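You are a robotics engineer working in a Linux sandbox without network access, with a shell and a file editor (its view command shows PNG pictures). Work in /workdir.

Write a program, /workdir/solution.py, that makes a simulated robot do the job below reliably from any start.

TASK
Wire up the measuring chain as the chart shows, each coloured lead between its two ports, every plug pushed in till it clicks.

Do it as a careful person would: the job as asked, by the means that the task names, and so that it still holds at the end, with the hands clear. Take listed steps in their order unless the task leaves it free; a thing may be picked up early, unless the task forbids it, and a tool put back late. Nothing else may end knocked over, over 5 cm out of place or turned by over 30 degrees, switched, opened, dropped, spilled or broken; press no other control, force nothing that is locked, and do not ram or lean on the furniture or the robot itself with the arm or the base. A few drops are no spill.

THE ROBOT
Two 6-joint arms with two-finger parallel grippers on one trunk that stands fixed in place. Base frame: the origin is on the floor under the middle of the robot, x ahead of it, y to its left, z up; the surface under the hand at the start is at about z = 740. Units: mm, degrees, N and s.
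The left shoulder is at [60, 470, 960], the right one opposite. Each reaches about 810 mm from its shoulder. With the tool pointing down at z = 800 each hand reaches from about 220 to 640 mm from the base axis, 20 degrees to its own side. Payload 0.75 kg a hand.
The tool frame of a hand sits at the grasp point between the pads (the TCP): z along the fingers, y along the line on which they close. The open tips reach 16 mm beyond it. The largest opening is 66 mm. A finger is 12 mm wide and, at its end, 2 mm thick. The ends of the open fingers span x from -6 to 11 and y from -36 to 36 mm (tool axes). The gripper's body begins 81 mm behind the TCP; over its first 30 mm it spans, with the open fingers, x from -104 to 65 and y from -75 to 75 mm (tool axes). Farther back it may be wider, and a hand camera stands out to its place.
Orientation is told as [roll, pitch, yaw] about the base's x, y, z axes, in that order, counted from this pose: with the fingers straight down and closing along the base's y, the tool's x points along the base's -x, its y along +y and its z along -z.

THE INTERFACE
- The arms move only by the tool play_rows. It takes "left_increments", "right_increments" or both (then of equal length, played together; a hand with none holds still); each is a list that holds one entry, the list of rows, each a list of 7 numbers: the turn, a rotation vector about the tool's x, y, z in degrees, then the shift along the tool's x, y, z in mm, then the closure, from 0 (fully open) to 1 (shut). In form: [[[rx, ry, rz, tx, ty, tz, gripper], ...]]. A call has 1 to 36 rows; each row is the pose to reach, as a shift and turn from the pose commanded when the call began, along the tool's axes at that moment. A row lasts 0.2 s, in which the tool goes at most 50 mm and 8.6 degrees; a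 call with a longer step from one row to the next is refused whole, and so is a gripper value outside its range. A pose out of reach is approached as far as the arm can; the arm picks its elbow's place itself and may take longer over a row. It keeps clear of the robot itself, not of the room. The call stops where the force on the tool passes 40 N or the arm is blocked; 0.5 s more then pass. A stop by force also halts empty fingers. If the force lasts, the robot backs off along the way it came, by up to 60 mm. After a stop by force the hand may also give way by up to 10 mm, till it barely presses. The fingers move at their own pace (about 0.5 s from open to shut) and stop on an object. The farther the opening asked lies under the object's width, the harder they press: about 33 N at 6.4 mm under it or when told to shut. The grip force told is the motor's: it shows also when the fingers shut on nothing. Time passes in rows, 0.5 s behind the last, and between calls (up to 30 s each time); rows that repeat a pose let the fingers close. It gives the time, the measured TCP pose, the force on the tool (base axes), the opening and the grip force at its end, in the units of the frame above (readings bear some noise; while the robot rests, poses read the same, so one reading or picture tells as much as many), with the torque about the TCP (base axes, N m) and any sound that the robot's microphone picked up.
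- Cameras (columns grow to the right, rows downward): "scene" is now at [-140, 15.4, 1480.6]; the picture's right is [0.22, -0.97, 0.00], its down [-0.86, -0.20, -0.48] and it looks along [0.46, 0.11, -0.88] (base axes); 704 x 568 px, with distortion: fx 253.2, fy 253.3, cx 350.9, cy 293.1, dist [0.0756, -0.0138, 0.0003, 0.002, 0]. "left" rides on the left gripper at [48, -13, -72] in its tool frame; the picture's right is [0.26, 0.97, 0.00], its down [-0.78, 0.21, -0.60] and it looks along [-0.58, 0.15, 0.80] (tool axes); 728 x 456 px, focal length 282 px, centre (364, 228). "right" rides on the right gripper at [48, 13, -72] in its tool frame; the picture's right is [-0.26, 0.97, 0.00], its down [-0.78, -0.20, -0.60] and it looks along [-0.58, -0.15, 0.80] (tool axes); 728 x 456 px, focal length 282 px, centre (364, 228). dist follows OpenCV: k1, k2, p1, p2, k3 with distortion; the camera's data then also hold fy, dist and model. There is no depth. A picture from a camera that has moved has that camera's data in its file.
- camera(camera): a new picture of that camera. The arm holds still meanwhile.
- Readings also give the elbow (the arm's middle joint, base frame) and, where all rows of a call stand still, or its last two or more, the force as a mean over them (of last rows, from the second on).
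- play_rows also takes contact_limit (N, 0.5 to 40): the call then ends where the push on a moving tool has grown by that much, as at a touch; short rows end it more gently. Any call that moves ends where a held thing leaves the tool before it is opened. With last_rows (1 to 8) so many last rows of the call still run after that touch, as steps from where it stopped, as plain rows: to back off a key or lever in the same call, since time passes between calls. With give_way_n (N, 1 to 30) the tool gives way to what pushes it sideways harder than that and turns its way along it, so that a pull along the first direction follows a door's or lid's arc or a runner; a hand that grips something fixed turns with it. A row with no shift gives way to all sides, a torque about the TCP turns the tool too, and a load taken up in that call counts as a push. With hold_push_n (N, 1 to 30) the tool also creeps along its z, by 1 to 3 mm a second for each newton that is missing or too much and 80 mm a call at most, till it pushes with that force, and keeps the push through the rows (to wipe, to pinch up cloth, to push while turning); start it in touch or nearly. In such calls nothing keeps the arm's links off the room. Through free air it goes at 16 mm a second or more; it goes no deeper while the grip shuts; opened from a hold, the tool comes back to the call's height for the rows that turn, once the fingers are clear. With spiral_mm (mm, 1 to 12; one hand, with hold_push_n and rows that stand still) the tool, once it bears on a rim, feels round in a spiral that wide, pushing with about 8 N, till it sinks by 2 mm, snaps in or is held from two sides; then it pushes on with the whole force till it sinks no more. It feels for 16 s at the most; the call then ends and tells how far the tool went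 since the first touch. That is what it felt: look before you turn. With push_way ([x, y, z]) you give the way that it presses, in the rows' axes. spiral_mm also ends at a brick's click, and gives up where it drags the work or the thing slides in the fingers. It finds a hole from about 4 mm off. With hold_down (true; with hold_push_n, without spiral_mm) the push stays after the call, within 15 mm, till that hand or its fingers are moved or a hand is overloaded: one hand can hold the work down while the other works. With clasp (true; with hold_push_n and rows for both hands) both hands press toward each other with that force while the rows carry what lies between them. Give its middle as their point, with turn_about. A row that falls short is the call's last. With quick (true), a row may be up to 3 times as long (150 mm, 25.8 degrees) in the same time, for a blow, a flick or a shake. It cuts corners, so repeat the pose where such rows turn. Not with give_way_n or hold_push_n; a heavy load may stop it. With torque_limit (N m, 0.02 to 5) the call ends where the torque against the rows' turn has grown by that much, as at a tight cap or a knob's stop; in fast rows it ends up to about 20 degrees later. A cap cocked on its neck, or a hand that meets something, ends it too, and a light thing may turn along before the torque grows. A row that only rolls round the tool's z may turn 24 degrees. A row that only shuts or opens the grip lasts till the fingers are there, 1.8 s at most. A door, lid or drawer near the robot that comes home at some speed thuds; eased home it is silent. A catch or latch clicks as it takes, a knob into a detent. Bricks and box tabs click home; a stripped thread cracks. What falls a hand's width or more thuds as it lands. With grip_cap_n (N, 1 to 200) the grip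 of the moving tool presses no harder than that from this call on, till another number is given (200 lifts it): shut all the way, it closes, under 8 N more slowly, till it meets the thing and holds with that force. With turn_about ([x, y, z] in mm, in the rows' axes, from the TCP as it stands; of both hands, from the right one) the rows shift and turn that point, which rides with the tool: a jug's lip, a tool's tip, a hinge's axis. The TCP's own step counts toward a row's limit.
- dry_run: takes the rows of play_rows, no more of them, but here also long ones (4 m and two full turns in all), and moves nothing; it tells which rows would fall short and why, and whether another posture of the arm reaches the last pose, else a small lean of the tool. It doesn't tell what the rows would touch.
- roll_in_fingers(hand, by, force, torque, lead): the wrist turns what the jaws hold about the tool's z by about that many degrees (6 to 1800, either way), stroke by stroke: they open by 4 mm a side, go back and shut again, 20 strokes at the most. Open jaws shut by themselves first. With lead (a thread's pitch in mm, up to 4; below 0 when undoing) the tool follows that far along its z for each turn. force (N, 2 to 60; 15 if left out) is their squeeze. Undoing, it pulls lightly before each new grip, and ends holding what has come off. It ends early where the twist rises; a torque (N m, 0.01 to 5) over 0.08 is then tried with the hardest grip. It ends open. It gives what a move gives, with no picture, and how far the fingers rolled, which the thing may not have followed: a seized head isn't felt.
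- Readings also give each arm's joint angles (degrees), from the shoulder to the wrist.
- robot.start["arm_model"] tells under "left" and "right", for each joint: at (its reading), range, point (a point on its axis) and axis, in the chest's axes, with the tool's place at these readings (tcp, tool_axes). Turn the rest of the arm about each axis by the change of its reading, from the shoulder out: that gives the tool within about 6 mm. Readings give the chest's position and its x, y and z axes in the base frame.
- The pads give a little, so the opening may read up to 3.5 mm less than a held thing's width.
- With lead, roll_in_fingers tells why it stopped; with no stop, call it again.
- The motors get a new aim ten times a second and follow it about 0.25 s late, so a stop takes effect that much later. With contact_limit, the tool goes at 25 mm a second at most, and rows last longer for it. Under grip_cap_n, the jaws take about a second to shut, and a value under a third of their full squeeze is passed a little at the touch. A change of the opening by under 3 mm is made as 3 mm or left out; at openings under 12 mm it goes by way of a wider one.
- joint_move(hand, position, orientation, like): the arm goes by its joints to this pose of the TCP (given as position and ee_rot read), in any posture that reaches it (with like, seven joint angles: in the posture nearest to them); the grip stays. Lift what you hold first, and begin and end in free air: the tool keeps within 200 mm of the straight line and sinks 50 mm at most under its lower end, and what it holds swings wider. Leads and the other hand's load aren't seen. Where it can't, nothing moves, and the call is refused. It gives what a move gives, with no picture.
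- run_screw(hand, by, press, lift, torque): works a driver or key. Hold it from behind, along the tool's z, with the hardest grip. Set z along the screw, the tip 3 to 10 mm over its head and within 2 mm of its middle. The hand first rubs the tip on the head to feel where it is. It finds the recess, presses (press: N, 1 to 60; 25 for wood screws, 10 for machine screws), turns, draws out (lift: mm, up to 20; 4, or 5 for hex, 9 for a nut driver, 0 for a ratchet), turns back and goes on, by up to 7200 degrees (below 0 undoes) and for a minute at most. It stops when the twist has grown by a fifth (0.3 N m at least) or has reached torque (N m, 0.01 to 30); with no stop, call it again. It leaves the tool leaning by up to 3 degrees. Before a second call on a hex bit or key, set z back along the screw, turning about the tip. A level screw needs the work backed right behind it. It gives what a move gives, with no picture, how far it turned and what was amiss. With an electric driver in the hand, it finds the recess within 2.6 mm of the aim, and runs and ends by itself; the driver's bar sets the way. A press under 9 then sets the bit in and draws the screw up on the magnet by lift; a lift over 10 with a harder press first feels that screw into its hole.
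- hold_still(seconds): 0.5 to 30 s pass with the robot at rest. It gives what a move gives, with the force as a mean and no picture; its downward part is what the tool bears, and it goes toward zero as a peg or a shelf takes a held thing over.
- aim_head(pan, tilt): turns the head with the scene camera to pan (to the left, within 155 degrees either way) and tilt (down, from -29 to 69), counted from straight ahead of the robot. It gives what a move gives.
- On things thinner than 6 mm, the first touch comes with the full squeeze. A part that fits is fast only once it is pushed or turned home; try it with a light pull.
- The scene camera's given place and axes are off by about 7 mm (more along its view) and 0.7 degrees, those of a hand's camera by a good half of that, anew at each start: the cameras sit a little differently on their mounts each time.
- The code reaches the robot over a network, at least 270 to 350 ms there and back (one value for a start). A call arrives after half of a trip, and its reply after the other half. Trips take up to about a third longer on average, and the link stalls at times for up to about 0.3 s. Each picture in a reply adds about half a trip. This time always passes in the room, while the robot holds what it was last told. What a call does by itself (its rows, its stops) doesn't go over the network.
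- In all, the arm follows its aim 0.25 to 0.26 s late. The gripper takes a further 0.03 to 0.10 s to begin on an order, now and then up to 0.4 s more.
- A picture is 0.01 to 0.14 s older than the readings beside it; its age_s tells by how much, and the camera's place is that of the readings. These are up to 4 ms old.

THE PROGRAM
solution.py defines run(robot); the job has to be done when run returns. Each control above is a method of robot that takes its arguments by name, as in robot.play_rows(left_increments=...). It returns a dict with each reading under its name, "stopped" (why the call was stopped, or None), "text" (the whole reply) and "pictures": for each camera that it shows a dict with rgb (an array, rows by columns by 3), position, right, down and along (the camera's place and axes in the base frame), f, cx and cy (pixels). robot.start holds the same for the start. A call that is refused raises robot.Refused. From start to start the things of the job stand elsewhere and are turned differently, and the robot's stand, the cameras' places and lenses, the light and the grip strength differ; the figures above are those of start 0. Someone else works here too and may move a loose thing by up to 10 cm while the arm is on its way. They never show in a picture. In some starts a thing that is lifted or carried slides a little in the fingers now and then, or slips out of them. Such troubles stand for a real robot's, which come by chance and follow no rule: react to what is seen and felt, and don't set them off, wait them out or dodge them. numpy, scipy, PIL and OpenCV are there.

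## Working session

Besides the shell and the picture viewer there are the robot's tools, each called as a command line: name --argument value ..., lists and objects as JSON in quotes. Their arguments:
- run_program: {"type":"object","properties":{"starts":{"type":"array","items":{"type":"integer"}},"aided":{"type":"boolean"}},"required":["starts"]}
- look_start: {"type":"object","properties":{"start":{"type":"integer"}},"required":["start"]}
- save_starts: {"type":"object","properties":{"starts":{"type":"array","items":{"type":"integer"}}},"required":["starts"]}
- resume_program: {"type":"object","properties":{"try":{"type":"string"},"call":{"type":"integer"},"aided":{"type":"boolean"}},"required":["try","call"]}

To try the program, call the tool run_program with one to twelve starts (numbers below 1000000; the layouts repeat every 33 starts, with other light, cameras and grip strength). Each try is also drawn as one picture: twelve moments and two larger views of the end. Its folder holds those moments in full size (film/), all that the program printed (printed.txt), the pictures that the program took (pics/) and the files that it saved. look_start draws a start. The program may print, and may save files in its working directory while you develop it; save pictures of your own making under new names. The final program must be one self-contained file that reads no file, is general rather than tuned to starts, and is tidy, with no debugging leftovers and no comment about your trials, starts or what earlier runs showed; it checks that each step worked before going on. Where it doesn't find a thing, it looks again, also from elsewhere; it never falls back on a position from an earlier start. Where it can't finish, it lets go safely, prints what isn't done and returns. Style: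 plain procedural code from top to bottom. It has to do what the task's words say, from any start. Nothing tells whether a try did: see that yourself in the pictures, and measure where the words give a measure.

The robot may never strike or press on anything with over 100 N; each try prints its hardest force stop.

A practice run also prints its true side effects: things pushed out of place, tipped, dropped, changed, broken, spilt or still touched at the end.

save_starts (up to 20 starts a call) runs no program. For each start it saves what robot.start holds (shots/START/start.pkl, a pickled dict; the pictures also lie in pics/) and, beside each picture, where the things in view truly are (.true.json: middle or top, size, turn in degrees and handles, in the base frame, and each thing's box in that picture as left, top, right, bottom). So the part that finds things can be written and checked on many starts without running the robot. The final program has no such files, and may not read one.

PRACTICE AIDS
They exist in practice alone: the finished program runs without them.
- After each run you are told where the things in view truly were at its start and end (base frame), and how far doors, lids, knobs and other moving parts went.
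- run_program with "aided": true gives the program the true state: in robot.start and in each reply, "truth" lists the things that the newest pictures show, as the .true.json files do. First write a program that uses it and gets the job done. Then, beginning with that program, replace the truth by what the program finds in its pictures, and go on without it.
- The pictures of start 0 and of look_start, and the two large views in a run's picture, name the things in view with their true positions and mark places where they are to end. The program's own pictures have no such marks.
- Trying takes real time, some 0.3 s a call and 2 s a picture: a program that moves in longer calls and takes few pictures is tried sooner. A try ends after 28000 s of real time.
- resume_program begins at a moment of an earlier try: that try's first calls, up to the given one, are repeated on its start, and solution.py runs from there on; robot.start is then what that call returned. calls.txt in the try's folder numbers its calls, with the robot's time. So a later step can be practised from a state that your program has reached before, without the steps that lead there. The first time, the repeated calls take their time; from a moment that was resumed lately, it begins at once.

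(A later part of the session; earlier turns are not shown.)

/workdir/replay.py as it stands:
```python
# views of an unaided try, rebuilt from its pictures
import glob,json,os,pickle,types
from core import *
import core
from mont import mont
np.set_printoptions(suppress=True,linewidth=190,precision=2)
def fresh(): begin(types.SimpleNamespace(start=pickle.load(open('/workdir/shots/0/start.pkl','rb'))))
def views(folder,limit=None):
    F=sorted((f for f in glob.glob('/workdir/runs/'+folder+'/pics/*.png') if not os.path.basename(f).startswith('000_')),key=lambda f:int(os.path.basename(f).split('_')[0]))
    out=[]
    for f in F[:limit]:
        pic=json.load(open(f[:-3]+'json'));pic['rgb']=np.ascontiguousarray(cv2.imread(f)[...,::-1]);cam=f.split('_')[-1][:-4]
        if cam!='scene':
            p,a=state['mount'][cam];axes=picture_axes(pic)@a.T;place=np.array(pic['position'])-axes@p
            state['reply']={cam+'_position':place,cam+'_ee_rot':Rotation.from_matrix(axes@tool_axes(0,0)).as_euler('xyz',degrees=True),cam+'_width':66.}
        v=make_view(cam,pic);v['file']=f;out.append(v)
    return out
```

```bash
cd /workdir && cat src/45_table.py src/50_plan.py
```

```text
# ---------------------------------------------------------------- mapping the table

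SCAN_VIEWS = [(155, 70, 240, -20, 2, -4), (220, 243, 318, -15, -2, -4), (110, 413, 281, 4, -3, 6)]
MAP_SIZE = (290, 1140)


def seated_plug(port):
    return np.array([*from_row(PORTS[port] - [SLEEVE_END, 0, 0]), state["row"][2], 0.0])


def open_ports(colour):
    return [port for port in LEAD_PORTS[colour] if port not in state["seated"]]


def seen_in_port(views, colour, port):
    """How clearly, from 0 to 1, the views show this lead's cone and cord coming out of a port."""
    corner = seated_plug(port)[:2] - [70, 30]
    points = from_row(PORTS[port] + [[x, y, 0] for x in range(-45, -32, 3) for y in (-1, 0, 1)])[:, :2] - corner
    shifts = np.array([[x, y] for x in (0, -3) for y in (-2, 0, 2)])
    shares = [colour_share(top_view(view, corner, (70, 61), PORT_HEIGHT), colour) for view in views]
    return max(sample(share, points + shifts[:, None]).mean(axis=1).max() for share in shares)


def loose_plugs(view, top, share, colour):
    """The plugs of a colour that lie on the table in a view, as (score, plug, the camera's place)."""
    eye = camera_pose(view)[0]
    found = []
    for score, plug in spot_plugs(top, share):
        in_port = any(np.linalg.norm(np.cross(seated_plug(port)[:3] - eye, unit(plug[:3] - eye))) < 14
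                      for port in LEAD_PORTS[colour] if port in state["seated"])
        if not in_port:
            plug, fit = fit_plug(view, colour, plug, lying(plug), (3.0, 1.5))
            denied = sum(old.get("unseen", False) and np.linalg.norm(old["target"][:2] - plug[:2]) < 8
                         for old in state["failures"])
            found.append((score + fit - np.linalg.norm(plug[:3] - eye) / 3000 - 0.2 * denied, plug, eye))
    return found


def triangulated(sightings):
    """As (score, plug), with each plug raised along its line of sight where the other views show that it is above the table."""
    found = []
    for score, plug, eye in sightings:
        sight = (eye - plug[:3]) / (eye[2] - plug[2])
        rises = []
        for _, other, other_eye in sightings:
            other_sight = (other_eye - other[:3]) / (other_eye[2] - other[2])
            gap, closing = other[:3] + (plug[2] - other[2]) * other_sight - plug[:3], sight - other_sight
            if np.linalg.norm(closing) > 0.25 and heading(plug) @ heading(other) > 0.6:
                rise = gap @ closing / (closing @ closing)
                if -8 < rise < 60 and np.linalg.norm(gap - rise * closing) < 5:
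                    rises.append(rise)
        rise = np.median(rises) if rises and min(rises) > 5 else 0.0
        found.append((score + 0.1 * bool(rises), plug + [*rise * sight, 0, 0]))
    return found


def map_table(views):
    """Where each lead lies, and its loose plugs, best first."""
    corner = state["row"][:2] - [MAP_SIZE[0] - 8, MAP_SIZE[1] / 2]
    nearest = np.full(MAP_SIZE[::-1], np.inf)
    shares = {colour: np.zeros(MAP_SIZE[::-1], np.float32) for colour in CHART}
    found = {colour: [] for colour in CHART}
    for view in views:
        middle = int(np.clip(camera_pose(view)[0][1] - corner[1], 300, MAP_SIZE[1] - 300))
        rows = slice(middle - 300, middle + 300)
        top = top_view(view, corner + [0, rows.start], (MAP_SIZE[0], 600))
        better = top["distance"] < nearest[rows]
        nearest[rows][better] = top["distance"][better]
        for colour in CHART:
            share = colour_share(top, colour)
            shares[colour][rows][better] = share[better]
            if open_ports(colour):
                found[colour] += loose_plugs(view, top, share, colour)
    plugs = {colour: [(score, plug) for score, plug in distinct(triangulated(found[colour])) if score > 1.25][:2]
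             for colour in CHART}
    sleeves = np.zeros(MAP_SIZE[::-1], np.float32)
    for _, plug in sum(plugs.values(), []):
        ends = [tuple(np.round(plug[:2] + s * heading(plug)[:2] - corner).astype(int).tolist())
                for s in (BODY_HALF, SLEEVE_END - 4)]
        cv2.line(sleeves, *ends, 1.0, 14)
    taken = np.max([sleeves, *shares.values()], axis=0)
    return {"corner": corner, "shares": shares, "plugs": plugs, "taken": taken, "views": views,
            "space": cv2.distanceTransform((cv2.blur(taken, (3, 3)) < 0.6).astype(np.uint8), cv2.DIST_L2, 3)}


def on_map(table, image, points):
    return sample(image, np.asarray(points)[..., :2] - table["corner"])


def scan(aside=0.0):
    """Picture the whole table with both hands, which end out of each other's way."""
    views = []
    for hand in sorted(HANDS, key=lambda hand: state["goal"][hand][1] * SIDE[hand]):
        for distance, y, *rest in SCAN_VIEWS:
            travel(hand, survey_pose(hand, distance, y + aside, *rest), closure=0.0, rest=3)
            views.append(look(hand))
    return views


def lead_picture(view, colour):
    """For each pixel of a view: how well it shows this lead over the table, and whether it could."""
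    if colour not in view:
        valid = open_table(view)
        share = colour_share({"image": balanced(view), "valid": valid > 0}, colour)
        view[colour] = np.dstack([cv2.GaussianBlur(share, (0, 0), 1.2), valid])
    return view[colour]


CORD_STEP, LONGEST_CORD = 6.0, 660.0
CORD_BENDS = np.array([[yaw, pitch] for yaw in (-24, -14, -6, 0, 6, 14, 24) for pitch in (-9, 0, 9)], float)


def trace_cord(table, colour, start):
    """Points [x, y, z, yaw, pitch] along a cord in space, from a point on it, as far as the views agree on it."""
    poses = [camera_pose(view) for view in table["views"]]
    paths, scores = np.array([[start + [0, 0, 0, yaw, 0]] for yaw in (-15, 0, 15)]), np.zeros(3)
    best, best_score = [], 0.0
    while paths.shape[1] * CORD_STEP < LONGEST_CORD and scores.max() > best_score - 1.6:
        angles = np.clip(paths[:, -1, None, 3:] + CORD_BENDS, [-np.inf, -36], [np.inf, 36])
        yaw, pitch = np.radians(angles).transpose(2, 0, 1)
        ways = np.dstack([np.cos(yaw) * np.cos(pitch), np.sin(yaw) * np.cos(pitch), np.sin(pitch)])
        points = paths[:, -1, None, :3] + CORD_STEP * ways
        angles[..., 1] *= points[..., 2] > TABLE_Z + CORD_RADIUS
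        points[..., 2] = np.maximum(points[..., 2], TABLE_Z + CORD_RADIUS)
        shown = sum(sample(lead_picture(view, colour), project(view, points, pose))
                    * (300 / np.linalg.norm(points - pose[0], axis=2, keepdims=True)) ** 2
                    for view, pose in zip(table["views"], poses))
        aloft = np.interp(points[..., 2] - TABLE_Z, (3, 15, 60, 90), (0, 0.06, 0.12, 1))
        gains = (shown[..., 0] / (shown[..., 1] + 0.02)) ** 1.5 - 0.3 - aloft - np.sum((CORD_BENDS / [70, 50]) ** 2, axis=1)
        totals, steps = (scores[:, None] + gains).ravel(), np.dstack([points, angles]).reshape(-1, 5)
        order = np.argsort(-totals)
        kept = order[np.sort(np.unique(np.round(steps[order] / [2, 2, 2, 12, 12]), axis=0, return_index=True)[1])[:120]]
        paths, scores = np.concatenate([paths[kept // len(CORD_BENDS)], steps[kept, None]], axis=1), totals[kept]
        if scores[0] > best_score:
            best, best_score = list(paths[0, 1:]), scores[0]
            if to_row(best[-1][:3])[0] < TABLE_EDGE + 6 and np.cos(np.radians(best[-1][3])) < -0.5:
                break
    return best


def reverse(point):
    return point * [1, 1, 1, 1, -1] + [0, 0, 0, 180, 0]


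def cord_of(table, colour, plug):
    """The cord that leads away from a plug."""
    return trace_cord(table, colour, reverse(plug) + [*CONE_END * heading(plug), 0, 0])


# ---------------------------------------------------------------- choosing what to do
# A grip tells the hand, its target (a plug or a place on a cord), and how the tool is turned from the target's heading.

STIFFNESS = np.array([77.0, 288.0, 284.0, 50.0, 110.0, 30.0])
HARDEST_PUSH, MOST_WIND_UP = 28.0, 6.9
LOOK_GAP, SEATED_GAP = 28.0, SLEEVE_END - PIN_END
PLUGGING_LEANS = (32, 26, 38, 20, 14, 8)


def grip_point(lean, roll, opening, radius):
    """Where, in tool axes, the middle of a lying thing is when the lower fingertip is just above the table."""
    axes = tool_axes(0, lean)
    tip = FINGER[:4] @ axes.T
    depth = (radius - 1.3 - (opening / 2 + 1) * abs(np.sin(np.radians(roll)))) / np.cos(np.radians(roll))
    return axes.T @ [tip[:, 0].mean() - 0.5, 0, tip[:, 2].min() + depth]


def tool_pose(place, point, yaw, lean, roll):
    """The pose that brings a point of the tool to a place."""
    return np.array([*(place - tool_axes(yaw, lean, roll) @ point), yaw, lean, roll])


def grip_pose(grip, target):
    return tool_pose(target[:3], grip["point"], target[3] + grip["turned"], grip["lean"], grip["roll"])


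def plugging_pose(place, held, roll, gap):
    """The pose in which a held plug points straight at the port at this place, its pin that far from the face."""
    point, way = held
    axes = tool_axes(state["row"][2], np.degrees(np.arctan2(way[2], -way[0])), roll)
    inward = turn(2, state["row"][2])[:, 0]
    axes = from_rotvec(np.degrees(np.cross(axes @ way, inward))) @ axes
    yaw, roll, pitch = Rotation.from_matrix(axes @ tool_axes(0, 0)).as_euler("ZXY", degrees=True)
    return tool_pose(place - gap * inward, point + PIN_END * way, yaw, -pitch, roll)


def ideal_hold(point, lean):
    return point, tool_axes(0, lean)[0]


def wind_up(hand, joints, point):
    """How far the aims of the soft joints have to lead for each newton that a point of the tool pushes into the row."""
    def depth(q):
        place, axes = corrected(hand, q)
        return to_row(place + axes @ point)[0]
    levers = np.array([depth(joints + 0.01 * axis) - depth(joints) for axis in np.eye(6)]) / np.radians(0.01) / 1000
    return np.degrees(levers / STIFFNESS)


def plugging_ways(port):
    """For each hand and lean that can push a plug into a port: the cost and the roll."""
    ways = {}
    for hand in HANDS:
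        for lean in PLUGGING_LEANS:
            held = ideal_hold(grip_point(lean, 0, 0, BODY_RADIUS), lean)
            for roll in (0, 12, -12, 24, -24):
                poses = [plugging_pose(from_row(PORTS[port]), held, roll, gap) for gap in (LOOK_GAP + 10, SEATED_GAP)]
                joints = pose_joints(hand, poses[1])
                pushed = joints + HARDEST_PUSH * wind_up(hand, joints, held[0])
                spare = min(np.min(joints - JOINT_LOW), np.min(JOINT_HIGH - joints))
                can_push = np.all((pushed > JOINT_LOW) & (pushed < JOINT_HIGH))
                if spare > 4 and abs(joints[3]) < 100 and can_push and is_clear(hand, poses, 26, 6):
                    cost = 0.04 * abs(lean - 32) + 0.03 * abs(roll) + 0.06 * max(22 - spare, 0) + abs(joints[3]) / 200
                    ways[hand, lean] = min(ways.get((hand, lean), (np.inf, 0)), (cost, roll))
    return ways


def finger_room(table, colour, target, turned, radius):
    """The opening for a grip on a target, and a cost for what lies in the fingers' way."""
    along, aside = np.meshgrid(np.arange(-7.0, 8, 2), np.arange(-22.0, 22.5))
    points = target[:3] + np.dstack([along, aside, 0 * along]) @ turn(2, target[3] + turned).T
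    off_axis = np.abs(np.cross(points - target[:3], heading(target))[..., 2])
    others = np.max([on_map(table, table["shares"][other], points) for other in CHART if other != colour], axis=0)
    beside = (on_map(table, table["taken"], points) > 0.6) & (off_axis > radius + 3.5) & (not is_raised(target, radius))
    blocked = np.sum((others > 0.6) | beside, axis=1) >= 2
    slant = np.radians(turned)
    width = radius / abs(np.cos(slant)) + 7 * abs(np.tan(slant))
    room = np.min(np.abs(aside[blocked, 0]), initial=23) - width
    return 2 * (width + np.clip(room - 4.5, 2.6, 5.6)), np.interp(room, (0, 3, 7, 10.5), (9, 3, 0.6, 0))


def make_grips(table, colour, target, radius, turns, leans, rolls):
    """All grips of these kinds within reach, with their costs."""
    grips = []
    for turned in turns:
        depth = radius
        if radius == CORD_RADIUS and is_raised(target, radius):
            depth = min(target[2] - TABLE_Z, 8 if turned % 180 else 20)
        widest, cost = finger_room(table, colour, target, turned, radius)
        for hand, lean, roll in ((hand, lean, roll) for hand in HANDS for lean in leans for roll in rolls):
            opening = widest if roll == 0 else min(widest, 2 * radius + 7 + 8 * abs(np.sin(np.radians(turned))))
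            grip = {"hand": hand, "colour": colour, "target": target, "radius": radius, "turned": turned, "lean": lean,
                    "roll": roll, "opening": opening, "point": grip_point(lean, roll, opening, depth)}
            failed = sum(1.0 + 1.5 * (hand == old["hand"] and abs(lean - old["lean"]) < 10) for old in state["failures"]
                         if old["colour"] == colour and np.linalg.norm(old["target"][:2] - target[:2]) < 15)
            grip["cost"] = cost + failed + 0.11 * abs(roll) + 2 * abs(np.sin(np.radians(turned)))
            if reachable(hand, grip_pose(grip, target), 5):
                grips.append(grip)
    return grips


def can_take(grip, target, margin):
    pose = grip_pose(grip, target)
    return is_clear(grip["hand"], [pose, raised(pose, 45)], grip["opening"], margin)


def carry_route(hand, start, ends):
    """Poses that take a held plug from the table to the ends, over whatever is in the way, or None."""
    swing = (ends[0][3] - start[3] + 180) % 360 - 180
    for swing in [swing] + [swing - 360 * np.sign(swing)] * int(abs(swing) > 120):
        turned = [end + [0, 0, 0, start[3] + swing - ends[0][3], 0, 0] for end in ends]
        for lift in (62, 45, 95, 130):
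            route = [raised(start, lift), raised(turned[0], max(start[2] + lift - turned[0][2], 0))] + turned
            if is_clear(hand, route[:2], 14, 8) and is_clear(hand, route[1:], 14, 3) and reachable(hand, raised(start, lift / 2)):
                return route
    return None


def looking_poses(hand, port, held, roll):
    """The way to where the camera sees the port between the fingers."""
    aside = plugging_pose(from_row(PORTS[port] - [0, 8 * SIDE[hand], 0]), held, roll, LOOK_GAP)
    return [raised(plugging_pose(from_row(PORTS[port]), held, roll, LOOK_GAP + 18), 18), aside]


def plan_plugging(table, colour, plug, port, ways):
    """The best grip that takes a plug straight to its port, or None."""
    grips = [grip for grip in make_grips(table, colour, plug, BODY_RADIUS, [0], PLUGGING_LEANS, (0, 7, -7, 13, -13))
             if (grip["hand"], grip["lean"]) in ways]
    for grip in grips:
        cost, grip["plugging roll"] = ways[grip["hand"], grip["lean"]]
        grip.update(cost=grip["cost"] + cost, port=port)
    for grip in sorted(grips, key=lambda grip: grip["cost"]):
        ends = looking_poses(grip["hand"], port, ideal_hold(grip["point"], grip["lean"]), grip["plugging roll"])
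        if can_take(grip, plug, 5) and carry_route(grip["hand"], grip_pose(grip, plug), ends):
            return grip
    return None


def resting_places(table, origin, port, hanging):
    """Places [x, y, z, yaw, 0] on the table for the end of a lead, their headings and their costs.

    An end that hangs over the table's edge is drawn up towards the instruments;
    any other goes where it is handy for the next grip."""
    x, y, yaw = np.array([[x, y, yaw] for x in range(-200, -70, 20) for y in range(-425, 426, 25)
                          for yaw in range(-120, 121, 20)], float).T
    places = np.column_stack([from_row(np.column_stack([x, y, 0 * x + BODY_RADIUS])), yaw + state["row"][2], 0 * x])
    ways = np.stack([np.cos(np.radians(places[:, 3])), np.sin(np.radians(places[:, 3]))], axis=1)
    lengthwise = places[:, None, :2] + ways[:, None] * np.array([-35.0, -15, 0, 15, 28])[:, None]
    space = on_map(table, table["space"], lengthwise).min(axis=1)
    crowding = np.interp(space, (0, 15, 40), (5, 2, 0))
    if hanging:
        start = to_row(origin[:3])[1]
        side = np.sign(PORTS[port, 1] - start)
        return places, ways, (crowding / 2 - (x + 80) / 15 + np.maximum(180 - side * (y - start), 0) / 25
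                              + np.abs(yaw - 60 * side) / 60)
    distance = np.linalg.norm(places[:, :2] - origin[:2], axis=1)
    overhang = np.maximum(TABLE_EDGE + 20 - x + 100 * ways[:, 0], 0)
    return places, ways, (crowding + distance / 250 + 9 * (distance < 30) + np.abs(y - PORTS[port, 1]) / 400
                          + np.abs(yaw) / 300 + overhang / 10 + np.abs((places[:, 3] - origin[3] + 180) % 360 - 180) / 250
                          + np.maximum(290 - places[:, 0], 0) / 20)


def cord_needed(anchor, points, ways):
    """The length of cord that it takes from a plug in its port to these points, arriving along these ways."""
    plug = seated_plug(anchor)
    chords = points - (plug[:3] + CONE_END * heading(plug))[:2]
    bends = np.arccos(np.clip([unit(chords) @ -heading(plug)[:2], np.sum(unit(chords) * ways, axis=1)], -1, 1))
    return np.linalg.norm(chords, axis=1) + 35 * np.sum(bends - np.sin(bends), axis=0)


def easy_to_plug(plug, ways):
    """Whether a hand could take a plug from there to its port, even if it comes to lie a little askew."""
    for (hand, lean), (cost, _) in ways.items():
        point = grip_point(lean, 0, 0, BODY_RADIUS)
        poses = [tool_pose(plug[:3], point, plug[3] + askew, lean, 0) for askew in (0, 25, -25)]
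        if cost < min(ways.values())[0] + 0.6 and all(reachable(hand, pose, 8) for pose in poses):
            if all(clearance(hand, pose_joints(hand, pose), 26) > 12 for pose in poses):
                return True
    return False


def shifting_grips(table, colour, plug, cord):
    """Grips on a plug and on the cord that leads away from it, best first; trail is the length from the grip to the plug."""
    grips = []
    if plug is not None:
        grips = make_grips(table, colour, plug, BODY_RADIUS, (0, 180, 25, -25, 155, -155),
                           (0, 15, -15, 30, -30), (0, 8, -8, 15, -15))
    for number in range(2, min(len(cord), 45), 3):
        for grip in make_grips(table, colour, reverse(cord[number]), CORD_RADIUS, (0, 180, 40, -40, 140, -140),
                               (0, 20, -20, 40, -40), [0]):
            grips.append(dict(grip, cost=grip["cost"] + 2 + number / 12, trail=CORD_STEP * (number + 1) - CONE_END))
    for grip in grips:
        twist = abs(pose_joints(grip["hand"], grip_pose(grip, grip["target"]))[3])
        grip["cost"] += 2 + 0.01 * abs(grip["lean"] - 15) + 0.3 * (abs(grip["turned"]) > 90) + max(twist - 70, 0) / 40
    return sorted(grips, key=lambda grip: grip["cost"])


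def plan_shift(table, colour, plug, cord, port, plugging, hoist=0):
    """The best way to lay or drag a plug to where it can be taken better, or None; hoist is a height to pass on the way."""
    origin = reverse(cord[0]) if plug is None else plug
    hanging = plug is None and to_row(origin[:3])[0] < TABLE_EDGE + 25
    length = CORD_STEP * len(cord)
    if plug is not None:
        length = max(length - 45, np.ptp(PORTS[LEAD_PORTS[colour], 1]) + 120)
    places, ways, costs = resting_places(table, origin, port, hanging)
    travels = places[:, :2] - origin[:2]
    onward = np.sum(unit(travels) * ways, axis=1)
    easy, best, tried = {}, None, 0
    for grip in shifting_grips(table, colour, plug, cord):
        if tried == 30 or (best is not None and grip["cost"] + 0.3 > best["cost"]):
            break
        if not can_take(grip, grip["target"], 5):
            continue
        tried += 1
        hand, trail = grip["hand"], grip.get("trail", 0)
        spots = np.column_stack([places[:, :2] - trail * ways * (not hanging), 0 * costs + TABLE_Z + grip["radius"] + 1.5])
        against = (1 + onward) * (trail - 45) / 8 if trail > 45 else (1 - onward) * np.linalg.norm(travels, axis=1) / 70
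        cost = costs + against * (not hanging) + 20 * np.any(np.abs(to_row(spots)[:, :2] + [145, 0]) > [95, 450], axis=1)
        for anchor in set(LEAD_PORTS[colour]) & state["seated"]:
            cost = cost + np.interp(cord_needed(anchor, spots[:, :2], ways) + trail - length, (-110, 0, 40), (0, 2.5, 20))
        order = np.argsort(cost)[:min(900, np.sum(cost < 12))]
        routes = 0
        choices = [(number, True) for number in order if not hanging] + [(number, False) for number in order if trail]
        for number, strict in choices:
            total = grip["cost"] + 0.3 * cost[number] + 2 * (not strict and not hanging)
            if routes == 6 or (best is not None and total > best["cost"]):
                continue
            yaw = places[number, 3] + (grip["turned"] if trail > 45 else 180 * (abs(grip["turned"]) > 90))
            end = tool_pose(spots[number], grip_point(grip["lean"], 0, grip["opening"], grip["radius"]), yaw, grip["lean"], 0)
            if not reachable(hand, end, 6):
                continue
            if strict and number not in easy:
                easy[number] = easy_to_plug(places[number], plugging)
            if (not strict or easy[number]) and clearance(hand, pose_joints(hand, end), 26) > 10:
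                routes += 1
                top = np.array([*from_row([TABLE_EDGE + 40, to_row((origin + places[number])[:3] / 2)[1], hoist]), *end[3:]])
                via = [top] if hoist else []
                if carry_route(hand, grip_pose(grip, grip["target"]), via + [end]):
                    best = dict(grip, cost=total, port=port, via=via, end=end, place=places[number])
    return best


def lost_end(table, colour):
    """The cord from that end of a lead whose plug cannot be made out."""
    known = [seated_plug(port) for port in LEAD_PORTS[colour] if port in state["seated"]]
    known += [plug for _, plug in table["plugs"][colour]]
    cord = cord_of(table, colour, known[0]) if known else []
    if len(cord) < 8:
        thick = cv2.blur(table["shares"][colour], (5, 5)) * (np.arange(MAP_SIZE[0]) < MAP_SIZE[0] - 80)
        thickest = np.unravel_index(cv2.GaussianBlur(thick, (0, 0), 3).argmax(), thick.shape)[::-1]
        seed = np.array([*(thickest + table["corner"]), TABLE_Z + CORD_RADIUS, 0, 0])
        cord = max((trace_cord(table, colour, seed + [0, 0, 0, yaw, 0]) for yaw in range(0, 360, 45)), key=len)
    if cord and to_row(cord[-1][:3])[0] > TABLE_EDGE + 25:
        cord = cord[:-4]
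    return [reverse(point) for point in cord[::-1]]


def pairings(table, colour):
    """Which loose plug may go to which port, as (cost, plug, port).

    The cord stays free of loops if the right plug goes right,
    and on the table if the plug that has farther to go is the first."""
    ports = open_ports(colour)
    plugs = [plug for _, plug in table["plugs"][colour]][:len(ports)]
    if not plugs:
        return [(3.0, None, ports[-1])]
    if len(ports) == 1:
        return [(0.0, plugs[0], ports[0])]
    if colour in state["meant"]:
        place, port = state["meant"][colour]
        plugs.sort(key=lambda plug: np.linalg.norm(plug[:2] - place[:2]))
        if len(plugs) == 2 or np.linalg.norm(plugs[0][:2] - place[:2]) < 90:
            return [(0.0, plugs[0], port), (12.0, (plugs + [None])[1], sum(ports) - port)]
    costs = (12.0, 0.0) if to_row(plugs[0][:3])[1] > PORTS[ports, 1].mean() else (0.0, 12.0)
    if len(plugs) == 1:
        cord = [reverse(plugs[0])] + cord_of(table, colour, plugs[0])
        plugs.insert(int(cord[-1][3] - cord[0][3] > 60), None)
    else:
        plugs.sort(key=lambda plug, way=heading(plugs[0]) + heading(plugs[1]): np.cross(plug[:3], way)[2])
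    return [(cost + 2 * any(plug is None for plug in plugs), plug, port) for cost, plug, port in zip(costs, plugs, ports)]


def plan_hoisting(table, colour):
    """For a loose lead that is draped over an instrument, a grip that lifts it off; else None."""
    plugs = [plug for _, plug in table["plugs"][colour] if to_row(plug[:3])[0] > -150]
    if len(plugs) < 2 or len(open_ports(colour)) < 2 or sum(old["colour"] == colour for old in state["failures"]) > 3:
        return None
    cords = [cord_of(table, colour, plug) for plug in plugs]
    mostly_hidden = CORD_STEP * sum(map(len, cords)) < np.ptp(PORTS[LEAD_PORTS[colour], 1])
    if not (mostly_hidden and all(cord and to_row(cord[-1][:3])[0] > -30 for cord in cords)):
        return None
    port = min(pairings(table, colour), key=lambda pairing: pairing[0])[2]
    nearest_first = np.argsort([abs(to_row(cord[-1][:3])[1] - PORTS[port, 1]) for cord in cords])
    grips = (plan_shift(table, colour, plugs[number], [], port, plugging_ways(port), hoist)
             for number in nearest_first for hoist in (360, 300, 240))
    return next((grip for grip in grips if grip is not None), None)


def inside_loop(colour, plug):
    """About how far a plug lies inside the loop that a plugged-in lead makes over the table."""
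    left, right = PORTS[LEAD_PORTS[colour], 1]
    x, y, _ = to_row(plug[:3])
    return 120 * (1 - np.hypot(max(-x - 40, 0) / 150, (2 * y - left - right) / (left - right)))


def hindrance(table, first, second):
    """What the first lead's loop costs the second lead: a plug under that cord, or the two linked as in a chain."""
    depths = np.array([inside_loop(first, plug) for _, plug in table["plugs"][second]])
    inside = np.clip(0.5 + depths / 70, 0, 1)
    linked = inside.max(initial=0) * (1 - inside.min(initial=1))
    spans = PORTS[[LEAD_PORTS[first], LEAD_PORTS[second]], 1]
    gap = max(spans[:, 1].max() - spans[:, 0].min(), 0)
    return linked * (3 + gap / 8) + 1.5 * np.sum(np.maximum(1 - np.abs(depths) / 40, 0))


def opening_costs(table):
    """For each loose lead, the hindrances of the best order that begins with it."""
    loose = [colour for colour in CHART if len(open_ports(colour)) == 2]
    costs = {pair: hindrance(table, *pair) for pair in permutations(loose, 2)}
    orders = {order: sum(costs[pair] for pair in combinations(order, 2)) for order in permutations(loose)}
    return {colour: min(cost for order, cost in orders.items() if order[0] == colour) - min(orders.values()) for colour in loose}


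def plan_pressing(port):
    """A grip on a plug that is in its port but may not be home, or None."""
    colour = next(colour for colour in CHART if port in LEAD_PORTS[colour])
    ways = sorted(plugging_ways(port).items(), key=lambda way: way[1][0])
    grips = [{"hand": hand, "colour": colour, "target": seated_plug(port) - [2, 0, 1, 0, 0], "radius": BODY_RADIUS, "turned": 0,
              "lean": lean, "roll": roll, "opening": 34.0, "point": grip_point(lean, 0, 0, BODY_RADIUS), "port": port,
              "plugging roll": roll} for (hand, lean), (_, roll) in ways]
    grips = [grip for grip in grips if can_take(grip, grip["target"], 2)]
    return grips[state["presses"].count(port) % len(grips)] if grips else None


def choose_grip(table):
    """The next thing to do: free a draped lead, finish one that is begun, or begin the one that hinders the others least."""
    for colour in CHART:
        grip = plan_hoisting(table, colour)
        if grip is not None:
            return grip
    tasks, opening = [], opening_costs(table)
    for colour in CHART:
        if open_ports(colour):
            begun = len(open_ports(colour)) == 1 or colour in state["meant"]
            base = (-12 if begun else 1.5 * opening[colour]) + 0.5 * sum(old["colour"] == colour for old in state["failures"])
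            tasks += [(base + cost, colour, plug, port) for cost, plug, port in pairings(table, colour)]
    best, least = None, np.inf
    for cost, colour, plug, port in sorted(tasks, key=lambda task: task[0]):
        if cost >= least:
            break
        ways = plugging_ways(port)
        grip = plan_plugging(table, colour, plug, port, ways) if plug is not None else None
        if ways and (grip is None or grip["cost"] > 2.5) and cost + 2 < least:
            cord = lost_end(table, colour) if plug is None else cord_of(table, colour, plug)
            shift = plan_shift(table, colour, plug, cord, port, ways) if plug is not None or cord else None
            if shift is not None and (grip is None or shift["cost"] < grip["cost"]):
                grip = shift
        if grip is not None and cost + grip["cost"] < least:
            best, least = grip, cost + grip["cost"]
    return best
```

```bash
cd /workdir && cat src/60_handle.py src/70_run.py
```

```text
# ---------------------------------------------------------------- taking, laying and plugging

def width(hand):
    return state["reply"][hand + "_width"]


def find_cord_again(view, colour, target):
    """A place on a cord in a view from close above it, or None if it is gone."""
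    top = top_view(view, target[:2] - 60, (121, 121), target[2] - TABLE_Z)
    along, aside = np.meshgrid(np.arange(-6.0, 7, 2), np.arange(-11.0, 12))
    points = target[:3] + np.dstack([along, aside, 0 * along]) @ turn(2, target[3]).T
    profile = sample(colour_share(top, colour), points[..., :2] - top["corner"]).mean(axis=1)
    profile = np.convolve(profile, [1, 2, 3, 3, 3, 2, 1], "same") / 15
    best = np.argmax(profile - 0.015 * np.abs(aside[:, 0]))
    return np.array([*points[best, 3], *target[3:]]) if profile[best] > 0.5 else None


def find_plug_again(view, colour, target):
    """A plug in a view from close above it, or None if it is gone."""
    guesses, found = [target], []
    for height in [BODY_RADIUS] + [target[2] - TABLE_Z] * int(is_raised(target, BODY_RADIUS)):
        top = top_view(view, target[:2] - 60, (121, 121), height)
        guesses += [plug for _, plug in spot_plugs(top, colour_share(top, colour)) if np.linalg.norm(plug[:2] - target[:2]) < 20]
    for guess in guesses:
        plug, fit = fit_plug(view, colour, guess, lying(guess))
        askew = (plug[3] - target[3] + 180) % 360 - 180
        if fit > 0.65 and np.linalg.norm(plug[:2] - target[:2]) < 10 and abs(askew) < 25:
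            found.append(np.array([*plug[:3], target[3] + askew, plug[4]]))
    return max(found, key=lambda plug: closeness(view, colour, plug) - abs(plug[4]) / 250, default=None)


def close_on(hand, start, end, goal, point, tolerance):
    """Come in straight from start by way of end to the goal and shut the fingers there; tells whether the hand got there."""
    lag = run_in(hand, start, end, point, tolerance)
    if lag is None or play_joints(hand, np.linspace(pose_joints(hand, end), pose_joints(hand, goal), 5)[1:] + lag):
        return False
    state["goal"][hand] = goal
    return not set_grip(hand, 0)


def hold_of(hand, plug):
    """Place and heading in tool axes of a plug that the fingers have centred."""
    place, axes = true_pose(hand)
    return axes.T @ (plug[:3] - place) * [1, 0, 1], unit(axes.T @ heading(plug) * [1, 0, 1])


def take(grip):
    """Grip a plug or a cord on the table; returns how it is held, or None."""
    hand = grip["hand"]
    pose = grip_pose(grip, grip["target"])
    height = next(h for h in (120, 90, 65, 45) if h == 45 or is_clear(hand, [raised(pose, h)], FULL_OPENING / 2, 8))
    travel(hand, raised(pose, height), closure=1 - grip["opening"] / FULL_OPENING, rest=0)
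    if move(hand, raised(pose, 42), step=20, rest=3):
        return None
    target = grip["target"]
    if grip["port"] not in state["doubtful"]:
        target = (find_plug_again if grip["radius"] == BODY_RADIUS else find_cord_again)(look(hand), grip["colour"], target)
    grip["unseen"] = target is None
    if target is None:
        return None
    if "end" not in grip and abs(target[4]) > 14 and can_take(dict(grip, lean=grip["lean"] + target[4]), target, 1):
        grip["lean"] += target[4]
    if not can_take(grip, target, 1):
        return None
    pose = grip_pose(grip, target)
    tolerance = min(grip["opening"] / 2 - grip["radius"] - 1.2, 2.2)
    if not close_on(hand, raised(pose, 40), raised(pose, 17), pose, grip["point"], tolerance):
        return None
    grip["empty"] = width(hand) < 0.5
    least = 11.3 if grip["radius"] == BODY_RADIUS else 0.5
    return hold_of(hand, target) if least <= width(hand) < 2 * grip["radius"] + 1.5 else None


def let_go(hand, opening, back=0.0):
    """Open the fingers and lift the hand clear."""
    set_grip(hand, opening)
    pose = state["goal"][hand] = present_pose(hand)
    away = pose - [*from_row([back, 0, 0]) - from_row([0, 0, 0]), 0, 0, 0]
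    routes = [[raised(away, height / 2), raised(away, height)] for height in (120, 90, 60)]
    move(hand, *next((route for route in routes if is_clear(hand, route, opening, 3)), routes[-1]), step=20, rest=0)


def carry(hand, ends):
    """Take what the hand holds to the ends; tells whether it is still held there."""
    route = carry_route(hand, state["goal"][hand], ends)
    if route is None:
        return False
    if move(hand, *route, step=22, rest=3):
        state["tugged"] |= state["seated"]
        return False
    return width(hand) >= 0.5


def lay_down(hand, held):
    """Put a plug that cannot be plugged in from this grip back on the table in front of the row."""
    pose = present_pose(hand)
    ends = [tool_pose(from_row([x, to_row(pose[:3])[1], BODY_RADIUS + 6]), held[0], pose[3], pose[4], 0)
            for x in (-130, -105, -80)]
    for end in ends:
        if is_clear(hand, [pose, raised(end, 45), end], 26, 3):
            move(hand, raised(end, 45), end, step=15)
            return


def pin_depth(hand, held):
    place, axes = true_pose(hand)
    return to_row(place + axes @ (held[0] + PIN_END * held[1]))[0]


def relax(hand):
    play_joints(hand, np.linspace(aimed_joints(hand), read_joints(hand), 5)[1:], rest=1)
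    state["goal"][hand] = present_pose(hand)


def push_home(hand, place, held, roll, lag):
    """Twist the plug to and fro while pushing it in, harder by stages and once more after its click; tells if it clicked."""
    clicks, pin = state["clicks"], held[0] + PIN_END * held[1]
    free = [twist for twist in range(-7, 8)
            if is_clear(hand, [plugging_pose(place, held, roll + twist, SEATED_GAP)], 14, 1.5)] + [0]
    twists = np.clip(7 * np.sin(np.linspace(0, 2 * np.pi, 11)), min(free), max(free))
    push, before, sideways = 0.0, 4.0, np.zeros(3)
    for stage, force in enumerate((8, 13, 17, 20, 23, HARDEST_PUSH, HARDEST_PUSH)):
        last = state["clicks"] > clicks
        path = np.array([pose_joints(hand, plugging_pose(place + sideways, held, roll + twist, -6.0)) for twist in twists])
        leads = np.array([wind_up(hand, joints, pin) for joints in path[1:]])
        push = min(push + 2 if last else force, MOST_WIND_UP / np.abs(leads).max())
        friction = 0.35 * np.sign(np.diff(path, axis=0)) * (LAG_RISING - LAG_FALLING)
        forces = np.interp(range(10), (-1, 2), (before, push))
        before = 0.0 if play_joints(hand, path[1:] + lag + friction + forces[:, None] * leads, rest=1) else push
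        tool, axes = true_pose(hand)
        sideways -= 0.4 * (tool + axes @ pin - place) * [0, 1, 1]
        on_rim = stage == 1 and pin_depth(hand, held) < 3.5 and state["clicks"] == clicks
        if last or on_rim or pin_depth(hand, held) > 17 or width(hand) < 10:
            break
    relax(hand)
    return state["clicks"] > clicks


def is_caught(hand, held):
    """Whether the socket holds the plug against a light pull."""
    joints = read_joints(hand)
    lead = wind_up(hand, joints, held[0] + PIN_END * held[1])
    depth = pin_depth(hand, held)
    play_joints(hand, [joints - force * lead for force in (3, 6, 7)], rest=2)
    relax(hand)
    return width(hand) < 10 or pin_depth(hand, held) > max(depth - 3, 2.5)


def plug_in(grip, held):
    """Take a held plug to its port and push it home. Returns "seated", "doubtful" (in, but no click) or "failed"."""
    hand, port, roll = grip["hand"], grip["port"], grip["plugging roll"]
    if not carry(hand, looking_poses(hand, port, held, roll)):
        return "failed"
    for _ in range(3):
        view = look(hand)
        seen = refit_hold(view, held) if width(hand) > 10 else None
        if seen is None:
            break
        held = seen
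        rings = [ring for ring in find_rings(view, PORTS[port], 17, 17, 3.0) if np.linalg.norm(ring - PORTS[port]) < 5]
        place = from_row((rings + [PORTS[port]])[0])
        poses = [plugging_pose(place, held, roll, gap) for gap in (LOOK_GAP, 4.5, -3.0, SEATED_GAP)]
        if not is_clear(hand, poses, 14, 2):
            break
        lag = run_in(hand, poses[0], poses[1], held[0] + PIN_END * held[1], 1.2)
        if lag is not None and abs(width(hand) - view["opening"]) < 2:
            start, near, touching = (pose_joints(hand, pose) for pose in poses[:3])
            lead = wind_up(hand, touching, held[0] + PIN_END * held[1])
            play_joints(hand, [*np.linspace(near, touching, 4)[1:] + lag, touching + lag + 4 * lead], rest=0)
            if push_home(hand, place, held, roll, lag + np.sign(near - start) * (LAG_FALLING - LAG_RISING) / 2):
                return "seated"
            if is_caught(hand, held):
                return "doubtful"
        move(hand, plugging_pose(from_row(PORTS[port]), held, roll, LOOK_GAP), looking_poses(hand, port, held, roll)[1],
             step=10, rest=3)
    if width(hand) > 10:
        lay_down(hand, held)
    return "failed"


def press_again(port):
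    """Take hold of a plug that may not be home in its port, and push it in."""
    grip = plan_pressing(port)
    state["presses"].append(port)
    if grip is None:
        return
    hand = grip["hand"]
    held = take(grip)
    if held is not None:
        held = refit_hold(look(hand), held) or held
        if push_home(hand, from_row(PORTS[port]), held, grip["roll"], (LAG_RISING + LAG_FALLING) / 2):
            state["clicked"].add(port)
        if port in state["clicked"]:
            state["seated"].add(port)
            state["doubtful"].discard(port)
    elif grip.get("empty"):
        state["presses"] = [other for other in state["presses"] if other != port]
        state["clicked"].discard(port)
        state["doubtful"].discard(port)
    let_go(hand, grip["opening"], 30)


def act(grip):
    """Carry out a grip to its end and note the outcome."""
    hand, colour, port = grip["hand"], grip["colour"], grip["port"]
    held = take(grip)
    outcome = "failed"
    if held is not None and "end" in grip:
        if carry(hand, [*grip["via"], raised(grip["end"], 12), grip["end"]]):
            outcome, state["meant"][colour] = "shifted", (grip["place"], port)
    elif held is not None:
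        outcome = plug_in(grip, held)
    if held is not None and grip["radius"] == CORD_RADIUS:
        state["tugged"] |= set(LEAD_PORTS[colour]) & state["seated"]
    if outcome == "failed":
        state["failures"].append(grip)
    elif outcome == "seated":
        state["seated"].add(port)
        state["clicked"].add(port)
    elif outcome == "doubtful":
        state["doubtful"].add(port)
    let_go(hand, max(grip["opening"], 2 * grip["radius"] + 10), 30 * (outcome in ("seated", "doubtful")))
    return outcome


# ---------------------------------------------------------------- the job

MOST_ROUNDS, MOST_PRESSES = 60, 4


def check_ports(views):
    """Doubt each plug that is no longer seen in its port and, once all are in, each one whose cord may have been tugged."""
    suspects = {port for colour, ports in LEAD_PORTS.items() for port in set(ports) & state["seated"]
                if seen_in_port(views, colour, port) < 0.5}
    if not any(open_ports(colour) for colour in CHART):
        suspects |= state["tugged"]
        state["tugged"] = set()
    suspects = {port for port in suspects if state["presses"].count(port) < MOST_PRESSES}
    state["seated"] -= suspects
    state["doubtful"] |= suspects


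def settle_doubts():
    """Press each doubtful plug again; one that never clicks is left where it is."""
    for port in sorted(state["doubtful"]):
        while port in state["doubtful"] and state["presses"].count(port) < MOST_PRESSES:
            press_again(port)
            for hand in HANDS:
                travel(hand, parking_pose(hand))
        if port in state["doubtful"]:
            state["doubtful"].discard(port)
            state["seated"].add(port)


def get_bearings():
    """Find the instruments and learn how each arm stands to them; tells whether that worked."""
    for hand in HANDS:
        move(hand, parking_pose(hand))
    if not find_instruments():
        print("The instruments were not found.")
        return False
    for hand in HANDS:
        if not any(survey(hand, aside) for aside in (0, 40, -30)):
            print(f"The {hand} hand's camera could not make out the ports.")
            return False
    return True


def wire_up():
    """Look at the table, do the best next thing, and go on until every plug is home or nothing more can be done."""
    idle = 0
    for _ in range(MOST_ROUNDS):
        views = scan((0, 30, -25, 55)[idle])
        check_ports(views)
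        if state["doubtful"]:
            settle_doubts()
            continue
        if not any(open_ports(colour) for colour in CHART):
            return
        grip = choose_grip(map_table(views))
        idle = idle + 1 if grip is None else 0
        if idle > 3:
            return
        if grip is not None:
            act(grip)


def run(robot):
    begin(robot)
    try:
        if get_bearings():
            wire_up()
    except robot.Refused as refusal:
        print("The robot refused a move:", refusal)
    for hand in HANDS:
        with suppress(robot.Refused):
            set_grip(hand, FULL_OPENING)
            move(hand, parking_pose(hand), route=joint_path)
    missing = [(colour, port) for colour, ports in LEAD_PORTS.items() for port in ports if port not in state["clicked"]]
    for colour, port in missing:
        print(f"Not done: the {colour} lead is not clicked into the {list(BOXES)[port // 2]}'s {('input', 'output')[port % 2]}.")
    if not missing:
        print("All ten plugs have clicked home.")
```

```bash
cd /workdir && cat topen.py torder.py tplan.py tr.py; ls /tmp/open*.pk | wc -l; ls runs | tail -8
```

```text
# opening maps of all layouts, cached
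import glob,os,pickle
from tplan import *
import replay
from multiprocessing import Pool
def build(k,f):
    if os.path.exists('runs/'+f+'/log.pk'): tb=getmap(f,70)
    else:
        replay.fresh();V=replay.views(f,33);state['row']=state['rough row']=find_row(V[0])[0]
        for W in (V[1:14],V[14:27]):
            known=list(state['sightings']);sight_ports_roughly(W[:3]);calibrate()
            for v in W[3:]:sight_ports(v,12);calibrate()
            state['sightings']=known;[sight_ports(v,3) for v in W];calibrate()
        tb=map_table(V[27:33])
    keep=('camera','rgb','f','dist','centre','joints','opening')
    pickle.dump((rec.snap(state),[{a:v[a] for a in keep} for v in tb['views']]),open('/tmp/open%d.pk'%k,'wb'))
def opening(k):
    st,V=pickle.load(open('/tmp/open%d.pk'%k,'rb'));state.clear();state.update(st);return map_table(V)
def one(k):
    tb=opening(k);o=[]
    for c in 'red yellow green blue white'.split():
        cost,plug,port=min(pairings(tb,c),key=lambda p:p[0]);w=plugging_ways(port)
        if plug is None:o.append(c[0]+' ?');continue
        g=plan_plugging(tb,c,plug,port,w)
        if g is None or g['cost']>2.5:
            s=plan_shift(tb,c,plug,cord_of(tb,c,plug),port,w)
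            if s and (not g or s['cost']<g['cost']):g=s
        o.append('%s(%4d,%4d)%s'%(c[0],*pl(plug)[:2],' none ' if not g else '%s%4.1f '%('d' if 'end' not in g else 'C' if 'trail' in g else 'P',g['cost'])))
    return k,' '.join(o),' '.join('%s%.0f'%(c[0],v) for c,v in opening_costs(tb).items())
if __name__=='__main__':
    F={}
    for f in sorted(glob.glob('runs/0[23]*_start*')):
        k=int(f.split('start')[1])%33
        if int(f[5:8])>=27 and len(glob.glob(f+'/pics/*'))>100 and (os.path.exists(f+'/log.pk') or k not in F):F[k]=f[5:]
    with Pool(2) as P:
        P.starmap(build,[(k,F[k]) for k in sorted(F) if not os.path.exists('/tmp/open%d.pk'%k)])
        for r in P.map(one,sorted(F)):print('%2d'%r[0],*r[1:])
import glob,re,subprocess,os
F=[f[5:] for f in sorted(glob.glob('runs/0*_start*')) if int(f[5:8])>=24 and os.path.exists(f+'/trace.txt')]
rows=[]
for f in F:
    out=subprocess.run(['python3','tr.py',f],capture_output=True,text=True).stdout;o=[];n={}
    for l in out.split('\n'):
        m=re.match(r'@\d+ ([rygbw])\d+ ',l)
        if m:
            c=m[1];n.setdefault(c,[0,0,0]);n[c][0]+=l.endswith('sh');n[c][1]+=l.endswith('FAIL');n[c][2]+=('FORCE' in l or 'blk' in l)
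            if c not in o:o.append(c)
    rows.append((int(f.split('start')[1])%33,f[:3],' '.join('%-7s'%(c+('s%d'%n[c][0] if n[c][0] else '')+('F%d'%n[c][1] if n[c][1] else '')+'!'*n[c][2]) for c in o)))
for r in sorted(rows):print(*r)
import rec,time,sys
from core import *
from mont import mont
np.set_printoptions(suppress=True,linewidth=190,precision=1)
def getmap(folder,call):
    L=rec.load('runs/'+folder);i=[k for k,e in enumerate(L) if e['call']==call][0]
    state.clear();state.update(tugged=set(),clicked=set(),presses=[]);state.update(L[i]['state']);state['reply']=L[i]['reply']
    return map_table(rec.pixels('runs/'+folder,L,range(i-5,i+1)))
def mapim(tb,g=None):
    im=np.full(MAP_SIZE[::-1]+(3,),60,np.float32);near=np.full(MAP_SIZE[::-1],np.inf)
    for v in tb['views']:
        t=top_view(v,tb['corner'],MAP_SIZE);b=t['distance']<near;near[b]=t['distance'][b];im[b]=t['image'][b][:,::-1]*90
    im=np.clip(im,0,255).astype(np.uint8);P=lambda p:tuple(np.round(p[:2]-tb['corner']).astype(int).tolist())
    for c in tb['plugs']:
        for s,p in tb['plugs'][c]: cv2.circle(im,P(p[:3]+30*heading(p)),3,(255,0,255),-1)
    if g:
        cv2.circle(im,P(g['target']),16,(0,255,255),1)
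        if 'end' in g: e=g['end'];cv2.arrowedLine(im,P(e),P(e[:3]+30*turn(2,e[3])[:,0]),(0,255,255),1)
    return im.transpose(1,0,2)[::-1,::-1].copy()
pl=lambda p:np.r_[to_row(p[:3])[:2],p[3]].round().astype(int)
def show(g): return g and (g['colour'],g['port'],g['hand'],'r%.0f'%g['radius'],str(pl(g['target'])),'turn',g['turned'],'lean',g['lean'],'roll',g['roll'],g.get('plugging roll'),'op %.0f cost %.1f'%(g['opening'],g['cost']),'end' in g and (g.get('trail'),str(pl(g['place']))))
if __name__=='__main__':
    ims=[]
    for a in sys.argv[1:]:
        f,c=a.split(':');tb=getmap(f,int(c));t=time.time();g=choose_grip(tb);print(a,show(g),round(time.time()-t,1));ims.append(mapim(tb,g))
    mont(ims,1,'v/a.png')
def sheet(items,name='v/a.png',cols=2,s=.68):
    mont([cv2.resize(mapim(getmap(f,c))[:,120:-80],None,fx=s,fy=s,interpolation=cv2.INTER_AREA) for f,c in items],cols,name)
import sys,re
for f in sys.argv[1:]:
    print('==',f);line='';last=''
    for l in open('runs/%s/trace.txt'%f):
        l=l.rstrip()
        if m:=re.match(r'@(\d+) t=(\d+) map',l): last=m[1]
        elif l.startswith('GRIP'):
            if '(' not in l: print('@'+last,'None');continue
            g=eval(l[l.index('('):]);sq=lambda s:','.join(s.strip('[]').split())
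            line='@%s %s%d %s %s(%s)'%(last,g[0][0],g[1],g[2][0].upper(),'P' if g[3]=='r7' else 'C',sq(g[4]))+(' t%d'%g[6] if g[6] else '')+' l%d'%g[8]+(' r%d'%g[10] if g[10] else '')+' $'+g[12].split()[-1]+(' %s>(%s)'%(g[13][0] or '',sq(g[13][1])) if g[13] else '')
        elif 'again None' in l: line+=' UNSEEN'
        elif m:=re.match(r'  @\d+ take (\S+) \S+ (.*)',l):
            if m[2]=='None' or float(m[1])<12: line+=' w'+m[1]+'!'*(m[2]=='None')
        elif 'refit None' in l: line+=' NOFIT'
        elif m:=re.match(r'  @\d+ push (\w+) (\d+)',l): line+=' p%s%s'%(m[2],'' if m[1]=='True' else 'X')
        elif m:=re.match(r'  @\d+ caught (\w+)',l): line+=' caught'+m[1][0]
        elif l.startswith('   #'):
            line+=' #'+l.split()[1]+('FORCE' if 'limit' in l else 'blk' if 'blocked' in l else 'left' if 'left the' in l else 'reach' if 'reach' in l else l[l.index('['):][:40])
        elif l.startswith('  inport'): line+=l
        elif l.startswith('  ->'): print(line,{'seated':'ok','shifted':'sh','failed':'FAIL'}.get(l.split()[1],l[4:]));line=''
    print(line)
33
031_start19
031_start990
032_start1009
032_start1012
032_start1014
032_start1022
032_start52
032_start85
```

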